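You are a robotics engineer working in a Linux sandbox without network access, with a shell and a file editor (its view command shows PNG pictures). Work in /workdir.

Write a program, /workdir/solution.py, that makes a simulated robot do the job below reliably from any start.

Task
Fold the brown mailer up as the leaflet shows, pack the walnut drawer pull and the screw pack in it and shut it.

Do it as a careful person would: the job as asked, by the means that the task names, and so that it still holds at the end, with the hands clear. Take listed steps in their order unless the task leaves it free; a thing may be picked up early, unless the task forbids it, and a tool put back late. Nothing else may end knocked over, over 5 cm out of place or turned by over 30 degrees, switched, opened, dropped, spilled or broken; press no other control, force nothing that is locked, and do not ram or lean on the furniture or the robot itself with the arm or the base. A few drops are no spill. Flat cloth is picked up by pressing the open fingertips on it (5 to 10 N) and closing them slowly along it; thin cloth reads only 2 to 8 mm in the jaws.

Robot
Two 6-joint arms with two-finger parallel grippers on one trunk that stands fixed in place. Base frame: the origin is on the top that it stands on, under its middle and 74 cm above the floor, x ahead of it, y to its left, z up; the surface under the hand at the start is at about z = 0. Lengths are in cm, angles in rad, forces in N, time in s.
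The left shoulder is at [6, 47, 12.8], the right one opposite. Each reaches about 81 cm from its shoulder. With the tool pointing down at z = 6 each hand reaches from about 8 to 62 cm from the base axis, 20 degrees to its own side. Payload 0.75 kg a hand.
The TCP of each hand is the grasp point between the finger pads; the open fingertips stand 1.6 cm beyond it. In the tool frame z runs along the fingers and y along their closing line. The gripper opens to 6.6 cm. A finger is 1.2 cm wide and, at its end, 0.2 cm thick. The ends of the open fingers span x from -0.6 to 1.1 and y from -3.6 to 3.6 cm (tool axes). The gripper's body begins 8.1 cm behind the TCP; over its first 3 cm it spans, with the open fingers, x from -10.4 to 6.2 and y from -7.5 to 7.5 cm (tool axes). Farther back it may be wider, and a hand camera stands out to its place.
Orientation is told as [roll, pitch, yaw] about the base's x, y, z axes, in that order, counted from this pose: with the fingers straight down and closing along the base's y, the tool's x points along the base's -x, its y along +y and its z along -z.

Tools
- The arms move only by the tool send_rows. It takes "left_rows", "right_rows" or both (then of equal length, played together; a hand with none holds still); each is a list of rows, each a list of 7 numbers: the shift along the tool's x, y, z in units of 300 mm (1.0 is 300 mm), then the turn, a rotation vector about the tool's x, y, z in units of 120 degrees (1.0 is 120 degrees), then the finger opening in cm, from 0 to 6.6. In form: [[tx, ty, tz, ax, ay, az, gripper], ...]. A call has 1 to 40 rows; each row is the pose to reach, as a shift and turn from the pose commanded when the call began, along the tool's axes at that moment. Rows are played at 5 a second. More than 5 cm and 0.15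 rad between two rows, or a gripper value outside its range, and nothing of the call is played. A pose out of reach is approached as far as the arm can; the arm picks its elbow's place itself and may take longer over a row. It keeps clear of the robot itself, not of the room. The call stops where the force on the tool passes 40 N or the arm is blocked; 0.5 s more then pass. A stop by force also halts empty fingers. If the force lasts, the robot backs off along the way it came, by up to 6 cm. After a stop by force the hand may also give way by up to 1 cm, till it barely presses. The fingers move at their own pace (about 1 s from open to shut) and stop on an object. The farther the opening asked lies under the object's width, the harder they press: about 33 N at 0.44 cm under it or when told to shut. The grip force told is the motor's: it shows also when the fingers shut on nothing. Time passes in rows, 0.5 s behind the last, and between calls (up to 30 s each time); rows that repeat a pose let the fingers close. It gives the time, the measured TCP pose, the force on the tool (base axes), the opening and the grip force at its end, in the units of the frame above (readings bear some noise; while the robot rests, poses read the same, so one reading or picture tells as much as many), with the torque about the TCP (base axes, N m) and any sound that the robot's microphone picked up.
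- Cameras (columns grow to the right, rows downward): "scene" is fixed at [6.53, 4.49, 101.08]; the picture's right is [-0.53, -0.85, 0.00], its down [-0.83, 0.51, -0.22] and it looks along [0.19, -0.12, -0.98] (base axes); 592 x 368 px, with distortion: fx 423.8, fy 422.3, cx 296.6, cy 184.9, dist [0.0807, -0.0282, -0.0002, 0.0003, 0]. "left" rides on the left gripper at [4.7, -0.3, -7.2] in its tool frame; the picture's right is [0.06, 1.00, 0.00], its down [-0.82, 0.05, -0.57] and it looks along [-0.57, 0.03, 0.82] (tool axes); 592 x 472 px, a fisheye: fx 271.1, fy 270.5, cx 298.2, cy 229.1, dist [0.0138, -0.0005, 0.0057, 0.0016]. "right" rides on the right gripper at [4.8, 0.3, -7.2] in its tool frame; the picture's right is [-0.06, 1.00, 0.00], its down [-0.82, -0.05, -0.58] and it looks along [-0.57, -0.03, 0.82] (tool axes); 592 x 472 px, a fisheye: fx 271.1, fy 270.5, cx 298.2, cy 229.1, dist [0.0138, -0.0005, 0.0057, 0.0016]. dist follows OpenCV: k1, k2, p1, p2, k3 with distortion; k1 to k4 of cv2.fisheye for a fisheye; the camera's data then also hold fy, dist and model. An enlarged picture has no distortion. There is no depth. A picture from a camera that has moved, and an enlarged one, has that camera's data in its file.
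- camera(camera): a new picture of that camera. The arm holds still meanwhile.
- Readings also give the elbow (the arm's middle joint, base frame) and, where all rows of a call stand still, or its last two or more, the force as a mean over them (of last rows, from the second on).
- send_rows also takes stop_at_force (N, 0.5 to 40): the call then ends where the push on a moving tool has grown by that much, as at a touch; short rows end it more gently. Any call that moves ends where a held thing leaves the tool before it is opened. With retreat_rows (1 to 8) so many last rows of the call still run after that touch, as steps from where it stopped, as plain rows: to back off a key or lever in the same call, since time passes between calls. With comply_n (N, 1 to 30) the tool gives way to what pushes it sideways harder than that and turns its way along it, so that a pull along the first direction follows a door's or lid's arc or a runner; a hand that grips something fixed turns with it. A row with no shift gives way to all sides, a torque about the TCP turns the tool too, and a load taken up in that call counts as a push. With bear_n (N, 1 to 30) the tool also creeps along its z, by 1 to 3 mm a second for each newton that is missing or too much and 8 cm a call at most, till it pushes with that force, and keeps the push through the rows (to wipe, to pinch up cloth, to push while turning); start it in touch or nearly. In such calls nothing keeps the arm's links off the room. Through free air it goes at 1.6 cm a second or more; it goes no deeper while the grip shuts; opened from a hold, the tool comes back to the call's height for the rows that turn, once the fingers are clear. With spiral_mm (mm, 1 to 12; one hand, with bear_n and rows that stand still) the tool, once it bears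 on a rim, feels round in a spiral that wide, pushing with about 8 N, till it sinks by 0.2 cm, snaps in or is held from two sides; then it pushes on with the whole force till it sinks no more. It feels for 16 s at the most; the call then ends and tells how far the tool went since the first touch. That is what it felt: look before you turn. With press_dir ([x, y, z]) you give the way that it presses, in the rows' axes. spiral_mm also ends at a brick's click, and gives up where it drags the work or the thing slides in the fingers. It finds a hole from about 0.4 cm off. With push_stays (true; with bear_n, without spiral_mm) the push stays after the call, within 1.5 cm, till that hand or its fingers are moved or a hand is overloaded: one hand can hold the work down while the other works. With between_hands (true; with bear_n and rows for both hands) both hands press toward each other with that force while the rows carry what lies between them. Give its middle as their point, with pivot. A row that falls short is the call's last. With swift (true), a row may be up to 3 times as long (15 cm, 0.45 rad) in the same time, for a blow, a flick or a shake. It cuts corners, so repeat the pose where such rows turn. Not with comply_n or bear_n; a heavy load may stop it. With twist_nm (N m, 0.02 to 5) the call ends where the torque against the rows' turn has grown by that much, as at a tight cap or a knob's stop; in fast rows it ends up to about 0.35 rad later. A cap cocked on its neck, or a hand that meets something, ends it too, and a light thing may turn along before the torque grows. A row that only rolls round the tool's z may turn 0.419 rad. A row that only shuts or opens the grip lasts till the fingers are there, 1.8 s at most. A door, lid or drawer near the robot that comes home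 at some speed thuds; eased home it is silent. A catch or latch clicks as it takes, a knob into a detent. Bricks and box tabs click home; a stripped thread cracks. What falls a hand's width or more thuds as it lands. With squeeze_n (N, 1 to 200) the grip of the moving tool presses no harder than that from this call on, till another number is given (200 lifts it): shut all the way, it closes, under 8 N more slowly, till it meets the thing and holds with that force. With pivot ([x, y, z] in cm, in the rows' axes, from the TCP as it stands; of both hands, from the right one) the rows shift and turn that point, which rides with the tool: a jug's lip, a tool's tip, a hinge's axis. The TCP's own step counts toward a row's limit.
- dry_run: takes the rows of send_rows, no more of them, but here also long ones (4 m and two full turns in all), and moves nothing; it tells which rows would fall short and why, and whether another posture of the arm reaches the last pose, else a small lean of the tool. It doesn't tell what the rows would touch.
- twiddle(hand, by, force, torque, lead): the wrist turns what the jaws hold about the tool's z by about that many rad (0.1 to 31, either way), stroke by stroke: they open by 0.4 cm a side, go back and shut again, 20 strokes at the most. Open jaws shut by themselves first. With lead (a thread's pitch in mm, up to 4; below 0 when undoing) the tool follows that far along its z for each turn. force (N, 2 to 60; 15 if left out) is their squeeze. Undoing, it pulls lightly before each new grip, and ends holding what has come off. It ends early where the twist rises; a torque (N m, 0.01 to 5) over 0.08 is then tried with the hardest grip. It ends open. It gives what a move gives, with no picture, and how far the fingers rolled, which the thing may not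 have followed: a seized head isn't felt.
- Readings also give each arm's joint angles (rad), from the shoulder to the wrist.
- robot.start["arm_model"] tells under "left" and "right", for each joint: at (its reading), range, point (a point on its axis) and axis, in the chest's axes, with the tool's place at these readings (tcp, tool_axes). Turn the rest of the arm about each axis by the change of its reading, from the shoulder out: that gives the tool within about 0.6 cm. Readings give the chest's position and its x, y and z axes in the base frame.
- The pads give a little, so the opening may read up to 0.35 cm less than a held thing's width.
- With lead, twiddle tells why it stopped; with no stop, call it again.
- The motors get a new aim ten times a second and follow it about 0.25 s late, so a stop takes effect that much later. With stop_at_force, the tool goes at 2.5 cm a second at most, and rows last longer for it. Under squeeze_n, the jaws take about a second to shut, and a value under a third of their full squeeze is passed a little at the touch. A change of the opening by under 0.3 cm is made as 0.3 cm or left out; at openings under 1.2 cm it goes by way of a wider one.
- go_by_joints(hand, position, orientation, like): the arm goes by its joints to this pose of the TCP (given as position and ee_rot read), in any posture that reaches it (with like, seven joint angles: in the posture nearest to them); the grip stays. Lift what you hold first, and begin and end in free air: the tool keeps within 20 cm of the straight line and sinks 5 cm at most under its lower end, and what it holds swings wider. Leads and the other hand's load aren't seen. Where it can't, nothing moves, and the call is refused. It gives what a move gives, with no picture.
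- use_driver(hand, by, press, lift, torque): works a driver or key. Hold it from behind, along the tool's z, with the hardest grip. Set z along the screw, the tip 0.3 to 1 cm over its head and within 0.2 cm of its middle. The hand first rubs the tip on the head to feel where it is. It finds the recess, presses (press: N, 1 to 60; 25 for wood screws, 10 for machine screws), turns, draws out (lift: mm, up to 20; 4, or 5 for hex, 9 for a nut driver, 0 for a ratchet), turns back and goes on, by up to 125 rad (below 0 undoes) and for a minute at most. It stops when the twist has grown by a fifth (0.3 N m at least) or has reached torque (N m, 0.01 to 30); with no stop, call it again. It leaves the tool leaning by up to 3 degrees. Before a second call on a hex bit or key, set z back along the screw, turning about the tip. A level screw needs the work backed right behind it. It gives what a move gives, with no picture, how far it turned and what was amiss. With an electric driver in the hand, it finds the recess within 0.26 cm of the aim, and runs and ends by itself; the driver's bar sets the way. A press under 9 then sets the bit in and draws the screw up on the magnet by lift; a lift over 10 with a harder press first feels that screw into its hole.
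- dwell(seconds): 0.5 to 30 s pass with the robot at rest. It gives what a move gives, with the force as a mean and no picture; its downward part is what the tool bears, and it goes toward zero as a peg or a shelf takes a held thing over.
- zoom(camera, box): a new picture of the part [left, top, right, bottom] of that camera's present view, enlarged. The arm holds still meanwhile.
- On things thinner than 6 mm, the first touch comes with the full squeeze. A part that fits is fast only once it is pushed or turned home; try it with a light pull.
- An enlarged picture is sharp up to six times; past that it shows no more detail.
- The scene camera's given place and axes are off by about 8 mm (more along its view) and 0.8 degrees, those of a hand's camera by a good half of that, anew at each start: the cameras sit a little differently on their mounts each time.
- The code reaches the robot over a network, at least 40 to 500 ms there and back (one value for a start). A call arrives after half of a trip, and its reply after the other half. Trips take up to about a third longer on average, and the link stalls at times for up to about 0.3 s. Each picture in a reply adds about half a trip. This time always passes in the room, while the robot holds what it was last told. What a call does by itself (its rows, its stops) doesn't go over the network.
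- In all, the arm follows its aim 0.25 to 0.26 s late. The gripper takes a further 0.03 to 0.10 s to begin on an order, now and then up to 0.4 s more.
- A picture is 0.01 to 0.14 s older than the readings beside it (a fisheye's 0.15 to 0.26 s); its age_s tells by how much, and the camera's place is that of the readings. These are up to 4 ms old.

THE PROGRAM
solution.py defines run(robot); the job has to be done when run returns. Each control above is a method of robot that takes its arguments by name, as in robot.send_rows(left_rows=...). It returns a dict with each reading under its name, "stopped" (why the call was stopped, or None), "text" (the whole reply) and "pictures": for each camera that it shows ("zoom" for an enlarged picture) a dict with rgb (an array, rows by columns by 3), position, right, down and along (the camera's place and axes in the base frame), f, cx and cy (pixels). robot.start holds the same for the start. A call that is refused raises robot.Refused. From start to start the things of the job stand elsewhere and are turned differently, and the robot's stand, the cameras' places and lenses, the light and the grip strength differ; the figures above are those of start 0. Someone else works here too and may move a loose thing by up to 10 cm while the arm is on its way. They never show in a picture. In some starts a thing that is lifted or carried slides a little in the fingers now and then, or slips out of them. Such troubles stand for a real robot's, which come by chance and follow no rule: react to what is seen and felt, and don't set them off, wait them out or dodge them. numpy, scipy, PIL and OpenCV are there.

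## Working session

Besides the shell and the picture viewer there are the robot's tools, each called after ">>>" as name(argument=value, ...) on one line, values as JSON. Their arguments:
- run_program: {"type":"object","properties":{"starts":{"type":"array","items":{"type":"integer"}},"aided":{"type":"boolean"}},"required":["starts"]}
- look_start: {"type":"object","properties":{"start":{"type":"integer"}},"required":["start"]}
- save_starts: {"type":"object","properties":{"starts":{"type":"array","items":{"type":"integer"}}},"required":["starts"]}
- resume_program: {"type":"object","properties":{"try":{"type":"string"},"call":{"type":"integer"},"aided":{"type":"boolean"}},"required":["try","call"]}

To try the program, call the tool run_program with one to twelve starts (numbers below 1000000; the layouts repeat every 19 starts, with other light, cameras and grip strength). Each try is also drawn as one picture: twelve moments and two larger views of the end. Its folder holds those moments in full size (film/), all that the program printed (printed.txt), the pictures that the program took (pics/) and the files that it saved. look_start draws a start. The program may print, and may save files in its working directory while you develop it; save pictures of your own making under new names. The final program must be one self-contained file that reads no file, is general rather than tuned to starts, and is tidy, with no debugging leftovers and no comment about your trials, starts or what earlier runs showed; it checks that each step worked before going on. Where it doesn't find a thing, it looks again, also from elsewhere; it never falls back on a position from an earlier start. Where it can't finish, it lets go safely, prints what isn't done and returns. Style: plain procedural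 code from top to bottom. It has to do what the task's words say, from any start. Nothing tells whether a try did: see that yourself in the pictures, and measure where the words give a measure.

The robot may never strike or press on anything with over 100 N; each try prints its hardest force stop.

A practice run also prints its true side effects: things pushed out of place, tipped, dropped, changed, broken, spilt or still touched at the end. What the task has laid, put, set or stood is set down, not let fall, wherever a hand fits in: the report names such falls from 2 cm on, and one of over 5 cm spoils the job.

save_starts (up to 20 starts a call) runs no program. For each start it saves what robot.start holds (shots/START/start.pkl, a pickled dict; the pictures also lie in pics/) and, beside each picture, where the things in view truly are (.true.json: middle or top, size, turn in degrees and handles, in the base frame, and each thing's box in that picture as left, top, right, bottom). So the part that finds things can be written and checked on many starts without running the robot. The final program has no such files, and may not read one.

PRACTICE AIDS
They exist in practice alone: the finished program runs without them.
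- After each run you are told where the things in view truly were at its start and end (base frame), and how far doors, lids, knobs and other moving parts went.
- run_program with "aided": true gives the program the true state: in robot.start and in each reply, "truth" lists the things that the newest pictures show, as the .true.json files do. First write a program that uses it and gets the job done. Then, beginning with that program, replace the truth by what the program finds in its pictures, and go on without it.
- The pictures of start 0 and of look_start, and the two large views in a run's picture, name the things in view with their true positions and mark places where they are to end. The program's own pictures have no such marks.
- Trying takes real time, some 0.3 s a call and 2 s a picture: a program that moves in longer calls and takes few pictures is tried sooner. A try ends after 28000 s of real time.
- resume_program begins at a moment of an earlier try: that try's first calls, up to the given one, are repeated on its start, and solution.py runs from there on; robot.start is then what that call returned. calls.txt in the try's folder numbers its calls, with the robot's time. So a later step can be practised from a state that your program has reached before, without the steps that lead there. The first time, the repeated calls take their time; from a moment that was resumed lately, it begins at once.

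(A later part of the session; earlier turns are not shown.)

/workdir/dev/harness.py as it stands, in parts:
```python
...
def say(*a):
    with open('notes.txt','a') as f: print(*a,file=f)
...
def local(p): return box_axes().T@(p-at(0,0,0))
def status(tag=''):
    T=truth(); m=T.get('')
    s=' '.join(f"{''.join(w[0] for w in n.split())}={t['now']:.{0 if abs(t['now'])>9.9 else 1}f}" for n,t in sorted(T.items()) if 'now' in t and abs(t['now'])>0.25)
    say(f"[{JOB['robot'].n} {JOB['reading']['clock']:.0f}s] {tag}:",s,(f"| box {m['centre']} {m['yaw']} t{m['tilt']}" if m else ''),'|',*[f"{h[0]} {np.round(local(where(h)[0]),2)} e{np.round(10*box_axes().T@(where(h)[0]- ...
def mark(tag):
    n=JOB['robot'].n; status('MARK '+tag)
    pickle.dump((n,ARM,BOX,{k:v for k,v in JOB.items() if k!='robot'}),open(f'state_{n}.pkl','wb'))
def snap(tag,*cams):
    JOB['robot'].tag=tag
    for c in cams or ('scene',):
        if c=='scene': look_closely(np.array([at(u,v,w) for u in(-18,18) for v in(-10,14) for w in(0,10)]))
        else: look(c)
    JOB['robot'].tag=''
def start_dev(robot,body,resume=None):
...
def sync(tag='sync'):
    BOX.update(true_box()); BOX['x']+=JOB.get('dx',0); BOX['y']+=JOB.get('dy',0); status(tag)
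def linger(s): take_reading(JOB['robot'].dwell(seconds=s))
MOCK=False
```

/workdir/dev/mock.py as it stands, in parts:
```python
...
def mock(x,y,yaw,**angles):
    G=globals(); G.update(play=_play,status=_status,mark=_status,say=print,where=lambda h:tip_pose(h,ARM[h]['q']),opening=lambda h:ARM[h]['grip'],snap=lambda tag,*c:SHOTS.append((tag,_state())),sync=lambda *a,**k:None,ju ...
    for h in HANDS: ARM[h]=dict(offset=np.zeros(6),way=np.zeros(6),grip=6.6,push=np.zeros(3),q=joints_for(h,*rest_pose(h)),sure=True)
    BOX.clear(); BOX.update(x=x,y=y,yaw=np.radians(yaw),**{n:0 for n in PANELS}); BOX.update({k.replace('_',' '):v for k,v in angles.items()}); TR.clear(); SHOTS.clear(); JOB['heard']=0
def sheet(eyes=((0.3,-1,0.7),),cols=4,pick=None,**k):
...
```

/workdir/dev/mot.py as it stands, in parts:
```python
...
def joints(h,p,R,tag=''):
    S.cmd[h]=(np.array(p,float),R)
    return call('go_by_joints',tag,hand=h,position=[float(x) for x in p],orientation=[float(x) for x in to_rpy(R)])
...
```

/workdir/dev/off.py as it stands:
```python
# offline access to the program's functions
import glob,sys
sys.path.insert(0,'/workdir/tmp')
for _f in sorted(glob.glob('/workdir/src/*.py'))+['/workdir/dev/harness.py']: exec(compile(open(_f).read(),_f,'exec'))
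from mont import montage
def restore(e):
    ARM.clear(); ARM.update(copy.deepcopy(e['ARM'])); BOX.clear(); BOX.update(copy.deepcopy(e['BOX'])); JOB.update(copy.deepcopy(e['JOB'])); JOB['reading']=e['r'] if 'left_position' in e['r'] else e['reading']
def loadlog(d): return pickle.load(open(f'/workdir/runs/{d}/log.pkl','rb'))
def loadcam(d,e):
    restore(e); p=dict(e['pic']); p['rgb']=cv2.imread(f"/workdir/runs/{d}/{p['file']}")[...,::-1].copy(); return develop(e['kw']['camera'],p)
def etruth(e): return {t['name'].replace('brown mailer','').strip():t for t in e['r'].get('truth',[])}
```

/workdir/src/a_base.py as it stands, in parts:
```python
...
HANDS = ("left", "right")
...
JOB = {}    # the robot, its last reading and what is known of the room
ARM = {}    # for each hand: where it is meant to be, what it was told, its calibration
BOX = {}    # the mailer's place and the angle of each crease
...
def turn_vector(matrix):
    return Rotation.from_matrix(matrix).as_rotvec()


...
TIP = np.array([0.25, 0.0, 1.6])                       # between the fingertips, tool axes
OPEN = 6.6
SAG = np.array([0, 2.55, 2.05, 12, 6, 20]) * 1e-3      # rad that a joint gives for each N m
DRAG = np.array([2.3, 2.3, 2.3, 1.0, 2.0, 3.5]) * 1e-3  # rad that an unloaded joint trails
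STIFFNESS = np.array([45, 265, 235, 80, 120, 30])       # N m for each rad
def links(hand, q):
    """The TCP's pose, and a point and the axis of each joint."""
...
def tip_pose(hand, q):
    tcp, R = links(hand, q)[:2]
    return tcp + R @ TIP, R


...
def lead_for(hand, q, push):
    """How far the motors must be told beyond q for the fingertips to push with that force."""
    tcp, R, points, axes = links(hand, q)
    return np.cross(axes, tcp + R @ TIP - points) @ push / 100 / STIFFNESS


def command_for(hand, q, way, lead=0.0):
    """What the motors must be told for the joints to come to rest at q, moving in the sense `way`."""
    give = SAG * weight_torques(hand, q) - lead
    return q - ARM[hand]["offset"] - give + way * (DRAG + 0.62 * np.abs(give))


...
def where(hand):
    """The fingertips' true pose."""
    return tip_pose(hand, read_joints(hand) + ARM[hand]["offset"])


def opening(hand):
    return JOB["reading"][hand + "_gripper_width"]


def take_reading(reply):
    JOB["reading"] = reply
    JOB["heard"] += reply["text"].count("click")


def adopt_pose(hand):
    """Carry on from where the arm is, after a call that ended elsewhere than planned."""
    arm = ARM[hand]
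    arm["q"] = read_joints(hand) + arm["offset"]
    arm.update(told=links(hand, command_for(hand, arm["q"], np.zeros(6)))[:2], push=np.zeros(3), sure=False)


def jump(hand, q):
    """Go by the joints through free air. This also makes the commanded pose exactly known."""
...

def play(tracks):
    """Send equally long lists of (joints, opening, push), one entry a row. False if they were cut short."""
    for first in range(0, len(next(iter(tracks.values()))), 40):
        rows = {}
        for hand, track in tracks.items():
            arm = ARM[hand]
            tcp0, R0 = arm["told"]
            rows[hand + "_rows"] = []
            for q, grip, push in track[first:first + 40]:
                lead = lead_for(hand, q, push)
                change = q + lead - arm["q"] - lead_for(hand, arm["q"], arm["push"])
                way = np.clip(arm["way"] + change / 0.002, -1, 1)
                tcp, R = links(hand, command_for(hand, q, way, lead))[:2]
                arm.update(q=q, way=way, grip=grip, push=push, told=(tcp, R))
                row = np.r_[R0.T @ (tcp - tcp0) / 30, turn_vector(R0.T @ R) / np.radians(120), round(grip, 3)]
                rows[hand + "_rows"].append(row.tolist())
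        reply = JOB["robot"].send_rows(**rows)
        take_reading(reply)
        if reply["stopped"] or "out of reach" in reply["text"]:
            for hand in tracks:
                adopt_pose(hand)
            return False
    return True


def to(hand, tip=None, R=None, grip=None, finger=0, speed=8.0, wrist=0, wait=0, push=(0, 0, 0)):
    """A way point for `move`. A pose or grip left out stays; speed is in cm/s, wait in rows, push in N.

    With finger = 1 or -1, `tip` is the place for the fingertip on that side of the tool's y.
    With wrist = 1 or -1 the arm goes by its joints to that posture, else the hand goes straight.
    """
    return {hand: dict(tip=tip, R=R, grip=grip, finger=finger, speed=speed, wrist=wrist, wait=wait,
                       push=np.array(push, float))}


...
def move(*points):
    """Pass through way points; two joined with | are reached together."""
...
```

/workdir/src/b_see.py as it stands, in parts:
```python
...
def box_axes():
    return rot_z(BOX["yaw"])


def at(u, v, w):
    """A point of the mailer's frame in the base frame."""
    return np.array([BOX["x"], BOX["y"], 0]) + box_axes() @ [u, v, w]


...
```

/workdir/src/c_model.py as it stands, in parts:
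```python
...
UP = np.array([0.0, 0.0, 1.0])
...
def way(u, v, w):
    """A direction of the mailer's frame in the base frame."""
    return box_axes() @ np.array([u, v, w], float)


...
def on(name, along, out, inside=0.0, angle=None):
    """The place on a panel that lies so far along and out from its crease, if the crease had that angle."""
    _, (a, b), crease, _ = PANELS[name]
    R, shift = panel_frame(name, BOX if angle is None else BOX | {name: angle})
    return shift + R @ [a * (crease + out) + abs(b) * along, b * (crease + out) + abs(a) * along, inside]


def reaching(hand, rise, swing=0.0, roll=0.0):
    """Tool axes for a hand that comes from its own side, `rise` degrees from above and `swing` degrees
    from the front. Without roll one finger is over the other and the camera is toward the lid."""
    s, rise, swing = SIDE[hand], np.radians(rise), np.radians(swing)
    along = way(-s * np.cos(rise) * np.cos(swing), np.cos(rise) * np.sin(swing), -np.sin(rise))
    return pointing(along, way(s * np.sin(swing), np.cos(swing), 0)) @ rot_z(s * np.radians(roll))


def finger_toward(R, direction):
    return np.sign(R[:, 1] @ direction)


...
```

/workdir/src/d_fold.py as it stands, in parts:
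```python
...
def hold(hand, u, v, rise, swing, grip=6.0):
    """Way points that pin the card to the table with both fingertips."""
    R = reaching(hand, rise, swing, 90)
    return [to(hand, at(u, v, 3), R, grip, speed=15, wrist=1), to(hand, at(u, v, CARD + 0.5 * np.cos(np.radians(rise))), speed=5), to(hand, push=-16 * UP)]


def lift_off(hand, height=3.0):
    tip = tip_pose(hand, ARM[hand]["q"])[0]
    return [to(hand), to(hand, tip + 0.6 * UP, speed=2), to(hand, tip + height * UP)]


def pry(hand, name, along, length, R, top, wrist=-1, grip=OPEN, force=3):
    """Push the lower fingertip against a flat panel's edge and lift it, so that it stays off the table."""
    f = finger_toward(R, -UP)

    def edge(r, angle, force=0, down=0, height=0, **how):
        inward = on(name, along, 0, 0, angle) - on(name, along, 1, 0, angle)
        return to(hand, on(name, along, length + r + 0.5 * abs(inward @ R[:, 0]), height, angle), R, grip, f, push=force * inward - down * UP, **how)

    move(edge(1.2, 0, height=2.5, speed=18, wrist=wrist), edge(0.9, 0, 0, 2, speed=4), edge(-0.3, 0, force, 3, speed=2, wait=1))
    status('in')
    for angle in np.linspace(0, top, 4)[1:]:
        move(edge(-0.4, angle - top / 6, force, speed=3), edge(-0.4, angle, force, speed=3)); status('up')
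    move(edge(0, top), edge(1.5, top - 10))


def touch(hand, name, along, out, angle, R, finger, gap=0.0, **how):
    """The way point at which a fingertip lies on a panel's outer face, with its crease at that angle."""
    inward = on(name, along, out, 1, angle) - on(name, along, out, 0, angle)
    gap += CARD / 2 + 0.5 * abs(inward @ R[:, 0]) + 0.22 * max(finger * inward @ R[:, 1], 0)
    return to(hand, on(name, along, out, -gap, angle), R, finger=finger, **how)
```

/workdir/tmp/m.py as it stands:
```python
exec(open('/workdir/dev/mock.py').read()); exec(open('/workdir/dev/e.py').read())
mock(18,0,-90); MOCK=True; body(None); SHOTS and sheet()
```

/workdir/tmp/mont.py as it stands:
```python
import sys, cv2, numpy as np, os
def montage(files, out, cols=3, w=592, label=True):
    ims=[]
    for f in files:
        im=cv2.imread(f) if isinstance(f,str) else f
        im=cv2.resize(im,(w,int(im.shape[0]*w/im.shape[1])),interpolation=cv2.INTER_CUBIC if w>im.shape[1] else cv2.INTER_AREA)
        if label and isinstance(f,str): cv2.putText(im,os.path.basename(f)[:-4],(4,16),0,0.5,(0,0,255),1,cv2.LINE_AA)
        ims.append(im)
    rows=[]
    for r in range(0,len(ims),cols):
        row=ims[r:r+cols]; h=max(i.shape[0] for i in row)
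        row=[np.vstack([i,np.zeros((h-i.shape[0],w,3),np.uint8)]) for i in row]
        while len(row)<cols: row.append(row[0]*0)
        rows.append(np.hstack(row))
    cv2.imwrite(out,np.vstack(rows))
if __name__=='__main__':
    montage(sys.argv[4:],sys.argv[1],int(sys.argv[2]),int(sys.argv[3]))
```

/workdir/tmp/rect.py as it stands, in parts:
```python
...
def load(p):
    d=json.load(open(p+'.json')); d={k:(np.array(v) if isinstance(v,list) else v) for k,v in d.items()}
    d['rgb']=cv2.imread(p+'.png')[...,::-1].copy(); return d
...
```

```bash
cd /workdir; sed -i 's/push=-16 \* UP/push=-20 * UP/' src/d_fold.py; python3 - <<'EOF'
s=open('src/d_fold.py').read()
s=s.replace("""    for angle in np.linspace(0, top, 4)[1:]:
        move(edge(-0.4, angle - top / 6, force, speed=3), edge(-0.4, angle, force, speed=3)); status('up')""","""    move(*[edge(-0.4, angle, force, speed=3) for angle in np.linspace(0, top, 7)[1:]])
    status('up')""").replace("    status('in')\n","").replace("edge(0.9, 0, 0, 2, speed=4), edge(-0.3, 0, force, 3,","edge(0.9, 0, 0, 1, speed=4), edge(-0.3, 0, force, 1.5,")
open('src/d_fold.py','w').write(s)
s=open('dev/harness.py').read()
s=s.replace("""*[f"{h[0]} {np.round(local(where(h)[0]),2)} e{np.round(10*box_axes().T@(where(h)[0]-tip_pose(h,ARM[h]['q'])[0])).astype(int)} g{opening(h):.2f}" for h in HANDS])""",
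"""*[f"{h[0]}{np.round(10*box_axes().T@(where(h)[0]-tip_pose(h,ARM[h]['q'])[0])).astype(int)}"+(f"g{opening(h):.2f}" if abs(opening(h)-ARM[h]['grip'])>0.15 else '') for h in HANDS])""")
s=s.replace("""f"| box {m['centre']} {m['yaw']} t{m['tilt']}" if m else ''""","""f"| {m['centre'][0]},{m['centre'][1]},{m['yaw']:.0f}"+(f" t{m['tilt']}" if m['tilt'] else '') if m else ''""")
open('dev/harness.py','w').write(s)
EOF
cat > dev/e.py <<'EOF'
L,Rr='left','right'
def keyed(hand,a,keys):
    K=np.array(keys,float); return reaching(hand,*[np.interp(a,K[:,0],k) for k in K.T[1:]])
def body(robot):
    W='front wall'; E='right front ear'
    move(to(Rr,at(20,-8,10),speed=15))
    move(*hold(L,-2,-1.5,65,-20,6)); sync()
    keys=((22,35,15,0),(90,30,25,0),(155,35,30,-30))
    R0=keyed(Rr,0,keys); f=finger_toward(R0,-UP)
    pry(Rr,E,-7.6,4.66,R0,40); sync('rest')
    move(to(Rr,at(14.6,-8.3,0.12),finger=f,speed=5),to(Rr,at(12.5,-8.5,0.15),finger=f,speed=4),to(Rr,at(9.7,-9.3,0.2),finger=f,speed=3)); status('under'); snap('under',Rr)
    for a in(8,16,28,40):
        BOX[W]=a; move(to(Rr,on(W,9.55,4.2,0.1),keyed(Rr,a,keys),finger=f,speed=3,push=way(-2,0,0))); status(f'lift{a}')
    snap('lift',Rr)
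    BOX[W]=0; move(to(Rr,on(W,9.9,4.2,0.1),R0,finger=f,speed=4)); sync('down')
    if BOX[W]<5 and not MOCK: return
    move(*lift_off(L,2),*hold(L,-3,3.8,65,-20,4.5)); sync()
    move(to(Rr,at(7.8,-9.5,0.2),finger=f,speed=3)); status('in')
    def B(a,r=4.4): return touch(Rr,W,7.5,r,a,keyed(Rr,a,keys),f,speed=4)
    for a in(20,40,65,90,112,135,153):
        move(B(a)); BOX[W]=a; status(f'{a}')
        if a in(65,153): snap(f'{a}',L)
    linger(12); status('held')
    move(*[B(a) for a in(135,112,90,70)]); BOX[W]=90; sync('let go')
    move(to(Rr,tip_pose(Rr,ARM[Rr]['q'])[0]+way(10,0,3))); snap('end',L,'scene'); mark('front')
def run(robot): start_dev(robot,body,'/workdir/runs/016_start7/state_40.pkl')
EOF
python3 tmp/m.py | cut -c1-150; ./mk dev/e.py
```

```text
up: 15.2s [-0.5  0.6  1.1] [ 0.5 -0.4 -1.9] rq5=0.02 | l.fin+/f-0.0
under: 3.0s [-0.5  0.6  1.1] [ 0.6 -0.5 -1.9]  | l.fin+/f-0.0 r.fin+/rfe-0.2
lift8: 0.4s [-0.5  0.6  1.1] [ 0.6 -0.5 -1.9]  | l.fin+/f-0.0 r.fin+/rfe-0.2
lift16: 0.2s [-0.5  0.6  1.1] [ 0.6 -0.5 -1.9]  | l.fin+/f-0.0 r.fin+/rfe-0.3
lift28: 0.4s [-0.5  0.6  1.1] [ 0.6 -0.5 -2. ]  | l.fin+/f-0.0 r.fin+/rfe-0.4
lift40: 0.4s [-0.5  0.6  1.1] [ 0.7 -0.5 -2. ]  | l.fin+/f-0.0 r.fin+/rfe-0.5
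in: 5.4s [-0.5  0.7  1.2] [ 0.6 -0.5 -1.9]  | l.fin+/bw-0.0 r.fin+/fw-0.2 r.fin+/rfe-0.1
20: 0.4s [-0.5  0.7  1.2] [ 0.6 -0.5 -2. ]  | l.fin+/bw-0.0 r.fin+/fw-0.5 r.fin+/rfe-0.5
40: 0.4s [-0.5  0.7  1.2] [ 0.8 -0.5 -2. ]  | l.fin+/bw-0.0 r.fin+/fw-0.4 r.fin+/rfe-0.6
65: 0.6s [-0.5  0.7  1.2] [ 0.8 -0.5 -2.1]  | l.fin+/bw-0.0 r.fin+/fw-0.1 r.fin+/rfe-0.2
90: 0.6s [-0.5  0.7  1.2] [ 0.9 -0.6 -2.1]  | l.fin+/bw-0.0
112: 0.4s [-0.5  0.7  1.2] [ 0.9 -0.5 -2.3]  | l.fin+/bw-0.0 r.fin+/fw-0.0
135: 0.4s [-0.5  0.7  1.2] [ 0.9 -0.5 -2.5]  | l.fin+/bw-0.0
153: 0.4s [-0.5  0.7  1.2] [ 0.9 -0.5 -2.7]  | l.fin+/bw-0.0
held: 0.0s [-0.5  0.7  1.2] [ 0.9 -0.5 -2.7]  | l.fin+/bw-0.0
front: 3.0s [-0.5  0.7  1.2] [ 1.2 -0.5 -2.4]  | l.fin+/bw-0.0
```

>>> resume_program(try="016_start7", call=40, aided=true)

```text
start 7: the program ran to its end; ended at 69 s after 13 calls; force stops 3, the hardest at 40 N; side effects: order box right front ear is still touched; picture: runs/021_start7/film.png
truly, at the start (base frame, cm): brown mailer middle [22.4, 2.1, 0.2], turned -79.0 degrees; walnut drawer pull middle [21.8, -26.9, 1.3], turned -45.0 degrees; brown mailer inside top [22.8, 2.2, 0.3], turned -79.0 degrees; screw pack middle [35.0, -23.5, 1.1], turned -108.0 degrees; brown mailer lid middle [37.6, 4.9, 0.2], turned to -0.0 degrees (shut 90.0, open 0.0); brown mailer back wall middle [30.1, 3.5, 0.2], turned to -0.0 degrees (shut 90.0, open 0.0); brown mailer right lid wing middle [39.5, -5.0, 0.2], turned to 0.0 degrees (shut 90.0, open 0.0); brown mailer right back ear middle [32.0, -7.5, 0.2], turned to 0.0 degrees (shut 90.0, open 0.0); brown mailer tuck flap middle [44.7, 6.3, 0.2], turned to -0.0 degrees (shut 90.0, open 0.0); brown mailer left lid wing middle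 [35.8, 14.9, 0.2], turned to 0.0 degrees (shut 90.0, open 0.0); brown mailer left back ear middle [27.9, 14.5, 0.2], turned to 0.0 degrees (shut 90.0, open 0.0); brown mailer right outer wall middle [24.6, -9.7, 0.2], turned to -0.0 degrees (shut 90.0, open 0.0); brown mailer right wall top middle [25.2, -12.7, 0.2], turned to -0.0 degrees (shut 90.0, open 0.0); brown mailer left outer wall middle [20.2, 13.9, 0.2], turned to -0.0 degrees (shut 90.0, open 0.0); brown mailer right inner wall middle [25.7, -15.5, 0.2], turned to 0.0 degrees (shut 90.0, open 0.0); mailer leaflet middle [61.2, 6.6, 13.3], turned -93.0 degrees
truly, at the end (base frame, cm): brown mailer middle [17.8, 1.0, 0.2], turned -92.0 degrees; walnut drawer pull middle [21.8, -26.9, 1.3], turned -45.0 degrees; brown mailer inside top [18.2, 0.9, 0.3], turned -92.0 degrees; screw pack middle [35.0, -23.5, 1.1], turned -108.0 degrees; brown mailer right front ear middle [9.7, -10.0, 0.2], turned to -0.0 degrees (shut 90.0, open 0.0); brown mailer front wall middle [10.1, 1.3, 0.2], turned to -0.0 degrees (shut 90.0, open 0.0); brown mailer right outer wall middle [17.4, -11.0, 0.2], turned to 0.0 degrees (shut 90.0, open 0.0); brown mailer back wall middle [25.7, 0.6, 0.2], turned to -0.0 degrees (shut 90.0, open 0.0); brown mailer right wall top middle [17.3, -14.0, 0.2], turned to -0.0 degrees (shut 90.0, open 0.0); brown mailer left outer wall middle [18.3, 12.9, 0.2], turned to 0.0 degrees (shut 90.0, open 0.0); brown mailer left front ear middle [10.6, 12.5, 0.2], turned to 0.0 degrees (shut 90.0, open 0.0); brown mailer right inner wall middle [17.1, -16.9, 0.2], turned to -0.0 degrees (shut 90.0, open 0.0); brown mailer left back ear middle [25.9, 11.9, 0.2], turned to 0.1 degrees (shut 90.0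, open 0.0); brown mailer left wall top middle [18.4, 15.9, 0.2], turned to 0.0 degrees (shut 90.0, open 0.0); brown mailer right back ear middle [25.1, -10.6, 0.2], turned to 0.0 degrees (shut 90.0, open 0.0); brown mailer left inner wall middle [18.6, 18.8, 0.2], turned to 0.0 degrees (shut 90.0, open 0.0)
truly, parts that move: brown mailer lid turns from 90 (shut) to 0 (open) degrees: -0 at the start, -0 to -0 on the way, -0 at the end; brown mailer back wall turns from 90 (shut) to 0 (open) degrees: -0 at the start, -0 to -0 on the way, -0 at the end; brown mailer right lid wing turns from 90 (shut) to 0 (open) degrees: 0 at the start, 0 to 0 on the way, 0 at the end; brown mailer right back ear turns from 90 (shut) to 0 (open) degrees: 0 at the start, 0 to 0 on the way, 0 at the end; brown mailer tuck flap turns from 90 (shut) to 0 (open) degrees: -0 at the start, -0 to -0 on the way, -0 at the end; brown mailer left lid wing turns from 90 (shut) to 0 (open) degrees: 0 at the start, 0 to 0.1 on the way, 0.1 at the end; brown mailer left back ear turns from 90 (shut) to 0 (open) degrees: 0 at the start, 0 to 0.1 on the way, 0.1 at the end; brown mailer right outer wall turns from 90 (shut) to 0 (open) degrees: -0 at the start, -0 to -0 on the way, 0 at the end
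```

```bash
cd /workdir; ./see 3 500
```

```text
runs/021_start7
[42 52s] sync:  | 17.6,0.0,-90 | l[-1 -1  0] r[ 0  0 -1]
  ! 43 stopped in row 26 (right hand): the force on the tool passed its limit at 40 N (the readings are from after the stop); the commanded pose is now the measured one
[44 59s] up:  | 17.6,0.0,-90 | l[-1 -1  0] r[ 3 -3 -3]
[45 60s] rest:  | 17.6,0.0,-90 | l[-1 -1  0] r[ 2  0 -1]
  ! 46 stopped in row 7 (right hand): the force on the tool passed its limit at 40 N (the readings are from after the stop); the commanded pose is now the measured one
[46 62s] under:  | 17.6,0.0,-90 | l[-1 -1  0] r[0 0 0]
  ! 48 stopped in row 4 (right hand): the force on the tool passed its limit at 40 N (the readings are from after the stop); the commanded pose is now the measured one
[48 64s] lift8:  | 17.6,0.0,-90 | l[-1 -1  0] r[0 0 0]
[49 66s] lift16: rfe=0.5 | 17.8,1.0,-92 | l[ 0 -1  0] r[ 1  0 -1]
[50 67s] lift28: rfe=0.5 | 17.8,1.0,-92 | l[ 0 -1  0] r[ 0 -1  0]
[51 68s] lift40: rfe=0.5 | 17.8,1.0,-92 | l[ 0 -1  0] r[1 1 0]
[53 69s] down:  | 17.8,1.0,-92 | l[ 0 -1  0] r[1 2 2]
```

```bash
cd /workdir; python3 - <<'EOF'
s=open('src/a_base.py').read()
a=s.index('def play(tracks'); b=s.index('def to(hand')
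s=s[:a]+'''def row_for(hand, origin, q, grip, push):
    arm, (tcp0, R0) = ARM[hand], origin
    lead = lead_for(hand, q, push)
    change = q + lead - arm["q"] - lead_for(hand, arm["q"], arm["push"])
    way = np.clip(arm["way"] + change / 0.002, -1, 1)
    tcp, R = links(hand, command_for(hand, q, way, lead))[:2]
    arm.update(q=q, way=way, grip=grip, push=push, told=(tcp, R))
    return np.r_[R0.T @ (tcp - tcp0) / 30, turn_vector(R0.T @ R) / np.radians(120), round(grip, 3)].tolist()


def play(tracks):
    """Send equally long lists of (joints, opening, push), one entry a row. False if they were cut short.

    With the wrist straight the force reading means nothing, so such stretches are crossed by the joints.
    """
    while any(tracks.values()):
        count = 40
        for hand, track in tracks.items():
            straight = [abs(q[4]) < STRAIGHT for q, _, _ in track[:-1]] + [False]
            beyond = straight.index(False)
            if beyond or track[0][0][4] * ARM[hand]["q"][4] < 0:
                jump(hand, track[beyond][0])
                track[:beyond] = [track[beyond]] * beyond
            count = min(count, (straight + [True]).index(True, beyond))
        origins = {hand: ARM[hand]["told"] for hand in tracks}
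        reply = JOB["robot"].send_rows(**{hand + "_rows": [row_for(hand, origins[hand], *entry) for entry in track[:count]]
                                          for hand, track in tracks.items()})
        take_reading(reply)
        if reply["stopped"] or "out of reach" in reply["text"]:
            for hand in tracks:
                adopt_pose(hand)
            return False
        tracks = {hand: track[count:] for hand, track in tracks.items()}
    return True


'''+s[b:]
s=s.replace("OPEN = 6.6\n","OPEN = 6.6\nSTRAIGHT = 0.22                                        # a wrist that is bent less than this\n")
open('src/a_base.py','w').write(s)
EOF
./mk dev/e.py
```

```text
(no output)
```

>>> resume_program(try="016_start7", call=40, aided=true)

```text
start 7: the program ran to its end; ended at 72 s after 15 calls; force stops 3, the hardest at 40 N; side effects: order box right front ear is still touched; picture: runs/022_start7/film.png
truly, at the start (base frame, cm): brown mailer middle [22.4, 2.1, 0.2], turned -79.0 degrees; walnut drawer pull middle [21.8, -26.9, 1.3], turned -45.0 degrees; brown mailer inside top [22.8, 2.2, 0.3], turned -79.0 degrees; screw pack middle [35.0, -23.5, 1.1], turned -108.0 degrees; brown mailer lid middle [37.6, 4.9, 0.2], turned to -0.0 degrees (shut 90.0, open 0.0); brown mailer back wall middle [30.1, 3.5, 0.2], turned to -0.0 degrees (shut 90.0, open 0.0); brown mailer right lid wing middle [39.5, -5.0, 0.2], turned to 0.0 degrees (shut 90.0, open 0.0); brown mailer right back ear middle [32.0, -7.5, 0.2], turned to 0.0 degrees (shut 90.0, open 0.0); brown mailer tuck flap middle [44.7, 6.3, 0.2], turned to -0.0 degrees (shut 90.0, open 0.0); brown mailer left lid wing middle [35.8, 14.9, 0.2], turned to 0.0 degrees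 (shut 90.0, open 0.0); brown mailer left back ear middle [27.9, 14.5, 0.2], turned to 0.0 degrees (shut 90.0, open 0.0); brown mailer right outer wall middle [24.6, -9.7, 0.2], turned to -0.0 degrees (shut 90.0, open 0.0); brown mailer right wall top middle [25.2, -12.7, 0.2], turned to -0.0 degrees (shut 90.0, open 0.0); brown mailer left outer wall middle [20.2, 13.9, 0.2], turned to -0.0 degrees (shut 90.0, open 0.0); brown mailer right inner wall middle [25.7, -15.5, 0.2], turned to 0.0 degrees (shut 90.0, open 0.0); mailer leaflet middle [61.2, 6.6, 13.3], turned -93.0 degrees
truly, at the end (base frame, cm): brown mailer middle [17.8, 0.5, 0.2], turned -91.0 degrees; walnut drawer pull middle [21.8, -26.9, 1.3], turned -45.0 degrees; brown mailer inside top [18.2, 0.5, 0.3], turned -91.0 degrees; screw pack middle [35.0, -23.5, 1.1], turned -108.0 degrees; brown mailer right front ear middle [9.8, -10.5, 0.2], turned to -0.0 degrees (shut 90.0, open 0.0); brown mailer front wall middle [10.0, 0.7, 0.2], turned to -0.0 degrees (shut 90.0, open 0.0); brown mailer back wall middle [25.6, 0.3, 0.2], turned to 0.0 degrees (shut 90.0, open 0.0); brown mailer right outer wall middle [17.5, -11.5, 0.2], turned to 0.0 degrees (shut 90.0, open 0.0); brown mailer left outer wall middle [18.0, 12.5, 0.2], turned to 0.0 degrees (shut 90.0, open 0.0); brown mailer right wall top middle [17.4, -14.5, 0.2], turned to -0.0 degrees (shut 90.0, open 0.0); brown mailer left front ear middle [10.3, 11.9, 0.2], turned to 0.0 degrees (shut 90.0, open 0.0); brown mailer right inner wall middle [17.4, -17.4, 0.2], turned to -0.0 degrees (shut 90.0, open 0.0); brown mailer left back ear middle [25.7, 11.6, 0.2], turned to 0.1 degrees (shut 90.0, open 0.0); brown mailer left wall top middle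 [18.1, 15.5, 0.2], turned to 0.0 degrees (shut 90.0, open 0.0); brown mailer left inner wall middle [18.1, 18.4, 0.2], turned to 0.0 degrees (shut 90.0, open 0.0); brown mailer right back ear middle [25.2, -10.9, 0.2], turned to 0.0 degrees (shut 90.0, open 0.0)
truly, parts that move: brown mailer lid turns from 90 (shut) to 0 (open) degrees: -0 at the start, -0 to -0 on the way, -0 at the end; brown mailer back wall turns from 90 (shut) to 0 (open) degrees: -0 at the start, -0 to -0 on the way, 0 at the end; brown mailer right lid wing turns from 90 (shut) to 0 (open) degrees: 0 at the start, 0 to 0 on the way, 0 at the end; brown mailer right back ear turns from 90 (shut) to 0 (open) degrees: 0 at the start, 0 to 0 on the way, 0 at the end; brown mailer tuck flap turns from 90 (shut) to 0 (open) degrees: -0 at the start, -0 to -0 on the way, -0 at the end; brown mailer left lid wing turns from 90 (shut) to 0 (open) degrees: 0 at the start, 0 to 0.1 on the way, 0.1 at the end; brown mailer left back ear turns from 90 (shut) to 0 (open) degrees: 0 at the start, 0 to 0.1 on the way, 0.1 at the end; brown mailer right outer wall turns from 90 (shut) to 0 (open) degrees: -0 at the start, -0 to -0 on the way, 0 at the end
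```

```bash
cd /workdir; ./see 3 500
```

```text
runs/022_start7
[42 52s] sync:  | 17.6,0.0,-90 | l[-1 -1  0] r[ 1  0 -1]
  ! 45 stopped in row 18 (right hand): the force on the tool passed its limit at 40 N (the readings are from after the stop); the commanded pose is now the measured one
[46 61s] up:  | 17.6,0.0,-90 | l[-1 -1  0] r[ 3 -2 -4]
[47 63s] rest:  | 17.6,0.0,-90 | l[-1 -1  0] r[ 2  1 -1]
  ! 48 stopped in row 7 (right hand): the force on the tool passed its limit at 40 N (the readings are from after the stop); the commanded pose is now the measured one
[48 65s] under:  | 17.6,0.0,-90 | l[-1 -1  0] r[0 0 0]
  ! 50 stopped in row 3 (right hand): the force on the tool passed its limit at 40 N (the readings are from after the stop); the commanded pose is now the measured one
[50 66s] lift8:  | 17.6,0.0,-90 | l[-1 -1  0] r[0 0 0]
[51 68s] lift16:  | 17.7,0.5,-91 | l[-1 -1  0] r[ 1 -1  0]
[52 69s] lift28:  | 17.7,0.5,-91 | l[-1 -1  0] r[ 1 -1  0]
[53 70s] lift40:  | 17.7,0.5,-91 | l[-1 -1  0] r[0 0 1]
[55 72s] down:  | 17.8,0.5,-91 | l[-1 -1  0] r[1 1 2]
```

```bash
cd /workdir; python3 - <<'EOF'
exec(open('dev/off.py').read())
for e in loadlog('022_start7'):
    r=e['r']
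    if 'right_position' in r: print(e['n'],e['name'],r['clock'],r['right_position'],r['right_ft_force'],r['right_moment'],r['right_joint angles'],r['right_gripper_width'])
EOF
cat runs/022_start7/calls.txt | tail -14 | cut -c1-200; ls runs/022_start7/film
```

```text
41 send_rows 47.9 [9.77, -20.72, 11.31] [2.4, 4.6, -0.5] [0.23, -0.02, -0.04] [1.349, -0.483, 0.0, 2.487, 0.157, 0.735, -0.302] 0.0
42 send_rows 51.5 [9.72, -20.85, 11.28] [2.3, 4.7, -0.9] [0.11, 0.04, -0.03] [1.351, -0.487, 0.0, 2.491, 0.154, 0.737, -0.297] 0.0
43 send_rows 53.6 [8.89, -13.59, 13.72] [0.5, 0.5, 3.7] [-0.22, 0.01, 0.12] [1.44, -0.421, 0.0, 2.524, 0.314, 0.237, -0.981] 2.68
44 go_by_joints 54.9 [10.09, -11.21, 12.78] [2.5, 1.3, 2.8] [-0.18, 0.02, 0.1] [1.536, -0.291, 0.0, 2.632, 0.499, -0.298, -1.716] 2.68
45 send_rows 59.4 [10.76, -14.14, 3.83] [-0.5, 3.3, 1.4] [-0.17, 0.11, -0.05] [1.562, -0.019, 0.0, 2.756, 0.426, -0.578, -1.782] 6.58
46 send_rows 61.4 [10.57, -12.62, 6.06] [-0.6, 0.0, -6.9] [0.15, -0.11, 0.0] [1.562, -0.101, 0.0, 2.679, 0.565, -0.414, -1.936] 6.58
47 send_rows 62.8 [10.84, -14.54, 6.62] [-1.9, 5.9, -4.2] [0.12, -0.11, 0.03] [1.555, -0.183, 0.0, 2.738, 0.592, -0.398, -1.96] 6.58
48 send_rows 64.7 [10.21, -14.54, 3.77] [-0.3, 1.9, 0.1] [-0.1, 0.04, -0.01] [1.597, -0.03, 0.0, 2.765, 0.489, -0.571, -1.808] 6.58
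50 send_rows 66.0 [10.13, -14.21, 3.75] [-0.5, 2.5, 1.2] [-0.22, 0.08, 0.0] [1.606, -0.021, 0.0, 2.752, 0.508, -0.571, -1.829] 6.58
51 send_rows 68.4 [9.25, -9.58, 4.89] [1.5, -5.0, 0.6] [0.17, -0.1, -0.03] [1.635, 0.035, 0.0, 2.585, 0.656, -0.485, -1.965] 6.58
52 send_rows 69.4 [9.5, -9.6, 5.72] [-0.6, 0.2, -5.6] [0.14, -0.12, -0.01] [1.634, 0.007, 0.0, 2.583, 0.702, -0.473, -2.004] 6.58
53 send_rows 70.3 [10.1, -9.63, 6.51] [0.3, 1.0, -4.5] [-0.17, 0.09, 0.12] [1.632, -0.014, 0.0, 2.581, 0.764, -0.482, -2.054] 6.58
55 send_rows 71.8 [9.25, -9.99, 3.99] [0.5, -2.3, 9.2] [-0.33, 0.12, -0.02] [1.644, 0.07, 0.0, 2.609, 0.609, -0.546, -1.895] 6.51
42 51.5 s send_rows
43 53.6 s send_rows
44 54.9 s go_by_joints
45 59.4 s send_rows
46 61.4 s send_rows
47 62.8 s send_rows
48 64.7 s send_rows
49 64.8 s camera
50 66.0 s send_rows
51 68.4 s send_rows
52 69.4 s send_rows
53 70.3 s send_rows
54 70.4 s camera
55 71.8 s send_rows
00_44s.png
01_44s.png
02_51s.png
03_51s.png
04_59s.png
05_59s.png
06_65s.png
07_65s.png
08_70s.png
09_70s.png
10_72s.png
11_72s.png
```

View /workdir/tmp/a.png

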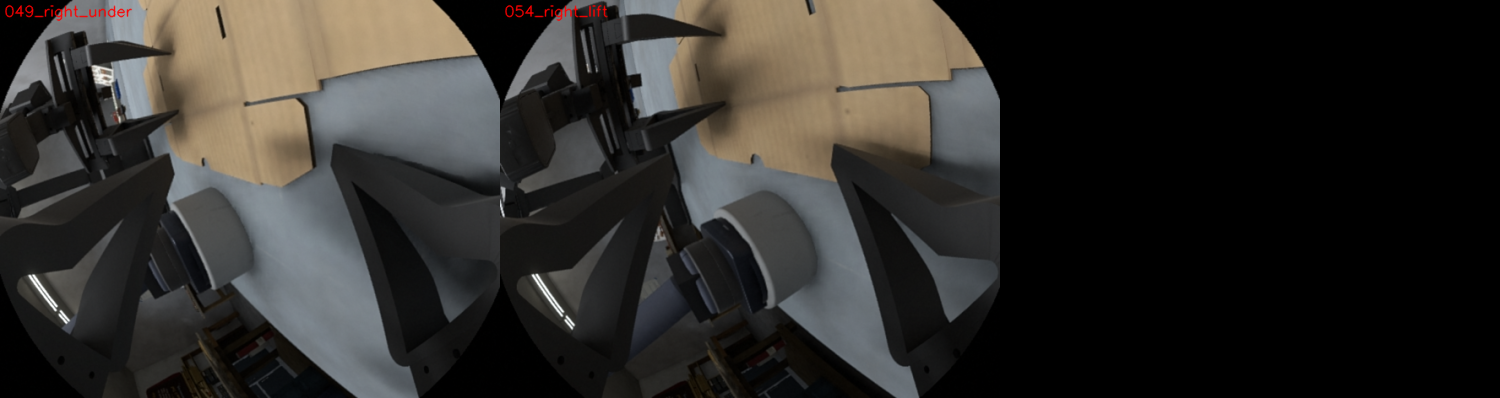

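```bash
cd /workdir; python3 tmp/mont.py tmp/a.png 2 700 runs/022_start7/film/04_59s.png runs/022_start7/film/06_65s.png; python3 - <<'EOF'
exec(open('dev/off.py').read())
s=pickle.load(open('shots/7/start.pkl','rb'))
print([j['range'] for j in s['arm_model']['right']['joints']] if 'joints' in s['arm_model']['right'] else s['arm_model']['right'])
for d in sorted(os.listdir('runs')):
    try: l=loadlog(d)
    except: continue
    for h in HANDS:
        Q=[e['r'][h+'_joint angles'] for e in l if 'r' in e and h+'_joint angles' in e['r']]
        if Q and max(q[3] for q in Q)>2.7: print(d,h,max(Q,key=lambda q:q[3]))
EOF
```

```text
{'at': [0.35081, 0.02461, 0.0, 1.43152, -0.00209, 1.70117, 0.34523], 'range': [[-3.05433, 3.05433], [-1.81514, 1.22173], [0.0, 0.0], [0.03491, 3.10669], [-3.05433, 3.05433], [-1.8326, 2.19911], [-3.05433, 3.05433]], 'point': [[6.0, -47.0, -4.8], [6.0, -47.0, 0.0], [6.0, -47.0, 0.0], [12.29, -44.7, 29.85], [30.94, -37.87, 32.13], [40.27, -34.46, 33.28], [40.13, -34.54, 22.8]], 'axis': [[0.0, 0.0, 1.0], [-0.3436, 0.9391, 0.0], [0.0, 0.0, 0.0], [-0.3436, 0.9391, 0.0], [0.933, 0.3414, 0.1143], [-0.3434, 0.9392, -0.0021], [-0.0142, -0.0074, -0.9999]], 'slides': [False, False, False, False, False, False, False], 'tcp': [40.0, -34.61, 13.3], 'tool_axes': [[-0.9999, -0.0045, 0.0135], [-0.0046, 1.0, -0.0073], [-0.0134, -0.0074, -0.9999]]}
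017_start7 right [1.772, -0.429, 0.0, 2.78, 1.398, -0.543, -2.56]
021_start7 right [1.607, -0.019, 0.0, 2.759, 0.503, -0.583, -1.822]
022_start7 right [1.597, -0.03, 0.0, 2.765, 0.489, -0.571, -1.808]
```

View /workdir/tmp/a.png

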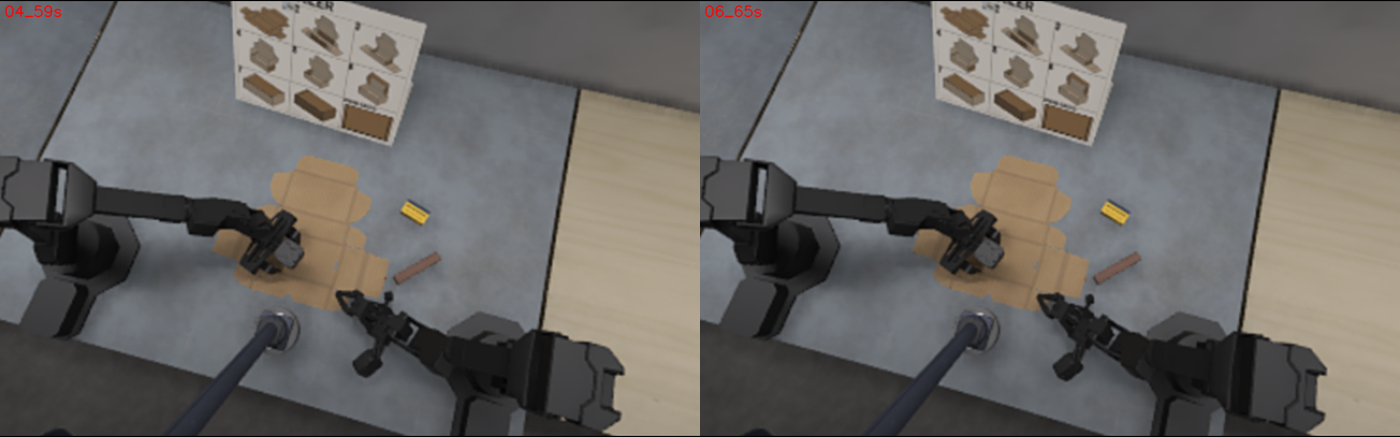

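```bash
cd /workdir; cat > tmp/t.py <<'EOF'
exec(open('/workdir/dev/off.py').read()); exec(open('/workdir/dev/e.py').read())
l=loadlog('022_start7'); e=[x for x in l if x['n']==42][0]; restore(e); BOX.update(l[3]['BOX'])
print(ARM['right']['offset'],BOX['x'],BOX['y'])
def play(tr):
    for k,(q,g,p) in enumerate(tr['right']):
        t,R=tip_pose('right',q); print(k,q,round(g,1),p,local(t+f*g/2*R[:,1]))
    raise SystemExit
R0=reaching(Rr,35,15,0); f=finger_toward(R0,-UP)
pry(Rr,'right front ear',-7.6,4.66,R0,40)
EOF
python3 tmp/t.py | tail -24
```

```text
2 [ 1.39 -0.49  2.43  0.17  0.59 -0.48] 1.2 [0. 0. 0.] [16.06 -8.73 13.45]
3 [ 1.4  -0.47  2.45  0.2   0.5  -0.6 ] 1.6 [0. 0. 0.] [15.06 -9.2  13.12]
4 [ 1.42 -0.45  2.47  0.23  0.41 -0.72] 1.9 [0. 0. 0.] [14.16 -9.59 12.79]
5 [ 1.43 -0.43  2.49  0.26  0.33 -0.84] 2.3 [0. 0. 0.] [13.35 -9.88 12.45]
6 [ 1.45 -0.41  2.51  0.29  0.24 -0.96] 2.7 [0. 0. 0.] [ 12.63 -10.07  12.11]
7 [ 1.47 -0.39  2.52  0.32  0.14 -1.08] 3.1 [0. 0. 0.] [ 12.01 -10.14  11.76]
8 [ 1.48 -0.36  2.54  0.35  0.05 -1.21] 3.5 [0. 0. 0.] [ 11.48 -10.09  11.4 ]
9 [ 1.5  -0.34  2.56  0.38 -0.04 -1.33] 3.9 [0. 0. 0.] [11.06 -9.91 11.04]
10 [ 1.51 -0.32  2.58  0.41 -0.13 -1.45] 4.3 [0. 0. 0.] [10.73 -9.61 10.7 ]
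11 [ 1.53 -0.3   2.6   0.43 -0.21 -1.57] 4.7 [0. 0. 0.] [10.5  -9.19 10.37]
12 [ 1.54 -0.28  2.62  0.46 -0.3  -1.69] 5.0 [0. 0. 0.] [10.37 -8.66 10.07]
13 [ 1.56 -0.26  2.63  0.49 -0.39 -1.8 ] 5.4 [0. 0. 0.] [10.34 -8.04  9.81]
14 [ 1.57 -0.23  2.66  0.51 -0.45 -1.89] 5.8 [0. 0. 0.] [10.85 -7.53  8.77]
15 [ 1.57 -0.19  2.7   0.51 -0.45 -1.89] 6.2 [0. 0. 0.] [12.77 -7.56  5.61]
16 [ 1.57 -0.15  2.75  0.51 -0.45 -1.89] 6.6 [0. 0. 0.] [14.99 -7.59  2.66]
17 [ 1.57 -0.12  2.75  0.48 -0.48 -1.85] 6.6 [ 0.    0.   -0.25] [14.91 -7.59  2.03]
18 [ 1.57 -0.08  2.75  0.45 -0.51 -1.81] 6.6 [ 0.   0.  -0.5] [14.84 -7.6   1.41]
19 [ 1.57 -0.05  2.75  0.42 -0.55 -1.78] 6.6 [ 0.    0.   -0.75] [14.76 -7.6   0.78]
20 [ 1.57 -0.01  2.76  0.4  -0.58 -1.75] 6.6 [ 0.  0. -1.] [14.69 -7.6   0.16]
21 [ 1.57 -0.01  2.75  0.4  -0.58 -1.76] 6.6 [ 0.    0.75 -1.12] [14.39 -7.6   0.16]
22 [ 1.57  0.    2.74  0.4  -0.57 -1.76] 6.6 [ 0.    1.5  -1.25] [14.09 -7.6   0.16]
23 [ 1.57  0.01  2.72  0.4  -0.57 -1.76] 6.6 [ 0.    2.25 -1.38] [13.79 -7.6   0.16]
24 [ 1.57  0.01  2.71  0.4  -0.57 -1.76] 6.6 [ 0.   3.  -1.5] [13.49 -7.6   0.16]
25 [ 1.57  0.01  2.71  0.4  -0.57 -1.76] 6.6 [ 0.   3.  -1.5] [13.49 -7.6   0.16]
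```

```bash
cd /workdir; python3 - <<'EOF'
s=open('src/d_fold.py').read()
a=s.index('def pry('); b=s.index('def touch(')
s=s[:a]+'''def fingertip(hand, finger):
    tip, R = where(hand)
    return tip + finger * opening(hand) / 2 * R[:, 1]


def pry(hand, name, along, length, R, top, wrist=-1, force=5):
    """Push the lower fingertip against a flat panel's edge and lift it, so that it stays off the table.

    A fingertip that is pushed along the table digs in, so it feels for the table first and skims just over it.
    """
    f = finger_toward(R, -UP)
    inward = on(name, along, 0, 0, 0) - on(name, along, 1, 0, 0)
    length += 0.5 * abs(inward @ R[:, 0])
    edge = on(name, along, length, 0, 0)

    def near(depth, height, **how):
        return to(hand, edge + depth * inward + height * UP, R, OPEN, f, **how)

    move(near(-1.5, 2.5, speed=18, wrist=wrist), near(-1.5, 0.4, speed=5), near(-1.5, -0.25, speed=1.5))
    edge[2] = fingertip(hand, f)[2] + 0.03
    say('table', edge[2], JOB['reading'][hand + '_ft_force'])
    move(near(-1.5, 0.15, speed=1), near(-0.6, 0.06, speed=1.5))
    miss = fingertip(hand, f) - (edge - 0.6 * inward + 0.06 * UP)
    say('miss', box_axes().T @ miss)
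    for depth in (0.25, 0.5, 0.75, 1.0):
        move(near(depth - miss @ inward, -miss[2], speed=1.5))
        shift = fingertip(hand, f) - edge
        say('in', depth, box_axes().T @ shift, JOB['reading'][hand + '_ft_force'])
        if depth - shift @ inward > 0.15:
            break
    shift += edge - on(name, along, length, 0, 0)

    def lifted(angle, out, force):
        return to(hand, on(name, along, length + out, 0, angle) + shift, finger=f, speed=3,
                  push=force * (on(name, along, 0, 0, angle) - on(name, along, 1, 0, angle)))

    move(*[lifted(angle, -0.1, force) for angle in np.linspace(0, top, 7)[1:]])
    status('up')
    move(lifted(top, 0.2, 0), lifted(top - 10, 1.5, 0))


'''+s[b:]
open('src/d_fold.py','w').write(s)
s=open('dev/e.py').read()
s=s.replace("hold(L,-2,-1.5,65,-20,6)","hold(L,-5,-6.5,62,-15,5)")
s=s.replace("""    move(to(Rr,at(14.6,-8.3,0.12),finger=f,speed=5),to(Rr,at(12.5,-8.5,0.15),finger=f,speed=4),to(Rr,at(9.7,-9.3,0.2),finger=f,speed=3))""",
"""    if BOX[E]<5 and not MOCK: return
    move(*lift_off(L,2),*hold(L,-3,-1,65,-20,6)); sync()
    move(to(Rr,at(14.6,-8.3,0.45),finger=f,speed=5),to(Rr,at(12.5,-8.5,0.45),finger=f,speed=4),to(Rr,at(9.8,-9.3,0.45),finger=f,speed=3))""")
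s=s.replace("on(W,9.55,4.2,0.1)","on(W,9.75,4.2,0.3)").replace("on(W,9.9,4.2,0.1)","on(W,10,4.2,0.3)").replace("at(7.8,-9.5,0.2)","at(7.8,-9.5,0.5)")
open('dev/e.py','w').write(s)
s=open('dev/mock.py').read()
s=s.replace("JOB['heard']=0","JOB['heard']=0; JOB['reading']={'left_ft_force':0,'right_ft_force':0}")
open('dev/mock.py','w').write(s)
EOF
python3 tmp/m.py | cut -c1-150 | sed -n 7,9p; ./mk dev/e.py
```

```text
up: 16.6s [-0.6  0.4  1. ] [ 0.5 -0.4 -1.9] rq5=0.02 |
under: 7.0s [-0.5  0.6  1.1] [ 0.6 -0.5 -1.9]  | r.fin+/rfe-0.0
lift8: 0.4s [-0.5  0.6  1.1] [ 0.6 -0.5 -1.9]  | r.fin+/rfe-0.1
```

>>> resume_program(try="016_start7", call=40, aided=true)

```text
start 7: the program ran to its end; ended at 80 s after 19 calls; force stops 0; side effects: order box is still touched; picture: runs/023_start7/film.png
truly, at the start (base frame, cm): brown mailer middle [22.4, 2.1, 0.2], turned -79.0 degrees; walnut drawer pull middle [21.8, -26.9, 1.3], turned -45.0 degrees; brown mailer inside top [22.8, 2.2, 0.3], turned -79.0 degrees; screw pack middle [35.0, -23.5, 1.1], turned -108.0 degrees; brown mailer lid middle [37.6, 4.9, 0.2], turned to -0.0 degrees (shut 90.0, open 0.0); brown mailer back wall middle [30.1, 3.5, 0.2], turned to -0.0 degrees (shut 90.0, open 0.0); brown mailer right lid wing middle [39.5, -5.0, 0.2], turned to 0.0 degrees (shut 90.0, open 0.0); brown mailer right back ear middle [32.0, -7.5, 0.2], turned to 0.0 degrees (shut 90.0, open 0.0); brown mailer tuck flap middle [44.7, 6.3, 0.2], turned to -0.0 degrees (shut 90.0, open 0.0); brown mailer left lid wing middle [35.8, 14.9, 0.2], turned to 0.0 degrees (shut 90.0, open 0.0); brown mailer left back ear middle [27.9, 14.5, 0.2], turned to 0.0 degrees (shut 90.0, open 0.0); brown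 mailer right outer wall middle [24.6, -9.7, 0.2], turned to -0.0 degrees (shut 90.0, open 0.0); brown mailer right wall top middle [25.2, -12.7, 0.2], turned to -0.0 degrees (shut 90.0, open 0.0); brown mailer left outer wall middle [20.2, 13.9, 0.2], turned to -0.0 degrees (shut 90.0, open 0.0); brown mailer right inner wall middle [25.7, -15.5, 0.2], turned to 0.0 degrees (shut 90.0, open 0.0); mailer leaflet middle [61.2, 6.6, 13.3], turned -93.0 degrees
truly, at the end (base frame, cm): brown mailer middle [17.6, 0.0, 0.2], turned -90.0 degrees; walnut drawer pull middle [21.8, -26.9, 1.3], turned -45.0 degrees; brown mailer inside top [18.0, 0.0, 0.3], turned -90.0 degrees; screw pack middle [35.0, -23.5, 1.1], turned -108.0 degrees; brown mailer right front ear middle [9.9, -10.7, 1.5], turned to 38.5 degrees (shut 90.0, open 0.0); brown mailer front wall middle [9.9, 0.1, 0.2], turned to 0.0 degrees (shut 90.0, open 0.0); brown mailer left outer wall middle [17.7, 12.0, 0.2], turned to 0.0 degrees (shut 90.0, open 0.0); brown mailer back wall middle [25.4, 0.0, 0.2], turned to 0.0 degrees (shut 90.0, open 0.0); brown mailer right outer wall middle [17.6, -12.0, 0.2], turned to 0.0 degrees (shut 90.0, open 0.0); brown mailer left front ear middle [10.0, 11.3, 0.2], turned to 0.1 degrees (shut 90.0, open 0.0); brown mailer right wall top middle [17.6, -15.0, 0.2], turned to -0.0 degrees (shut 90.0, open 0.0); brown mailer left wall top middle [17.7, 15.0, 0.2], turned to 0.0 degrees (shut 90.0, open 0.0); brown mailer left back ear middle [25.3, 11.2, 0.2], turned to 0.1 degrees (shut 90.0, open 0.0); brown mailer right inner wall middle [17.5, -17.9, 0.2], turned to -0.0 degrees (shut 90.0, open 0.0); brown mailer left inner wall middle [17.7, 17.9, 0.2], turned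 to 0.0 degrees (shut 90.0, open 0.0); brown mailer lid middle [33.1, -0.1, 0.2], turned to -0.0 degrees (shut 90.0, open 0.0)
truly, parts that move: brown mailer lid turns from 90 (shut) to 0 (open) degrees: -0 at the start, -0 to -0 on the way, -0 at the end; brown mailer back wall turns from 90 (shut) to 0 (open) degrees: -0 at the start, -0 to -0 on the way, 0 at the end; brown mailer right lid wing turns from 90 (shut) to 0 (open) degrees: 0 at the start, 0 to 0 on the way, 0 at the end; brown mailer right back ear turns from 90 (shut) to 0 (open) degrees: 0 at the start, 0 to 0 on the way, 0 at the end; brown mailer tuck flap turns from 90 (shut) to 0 (open) degrees: -0 at the start, -0 to -0 on the way, -0 at the end; brown mailer left lid wing turns from 90 (shut) to 0 (open) degrees: 0 at the start, 0 to 0.1 on the way, 0.1 at the end; brown mailer left back ear turns from 90 (shut) to 0 (open) degrees: 0 at the start, 0 to 0.1 on the way, 0.1 at the end; brown mailer right outer wall turns from 90 (shut) to 0 (open) degrees: -0 at the start, -0 to -0 on the way, 0 at the end
```

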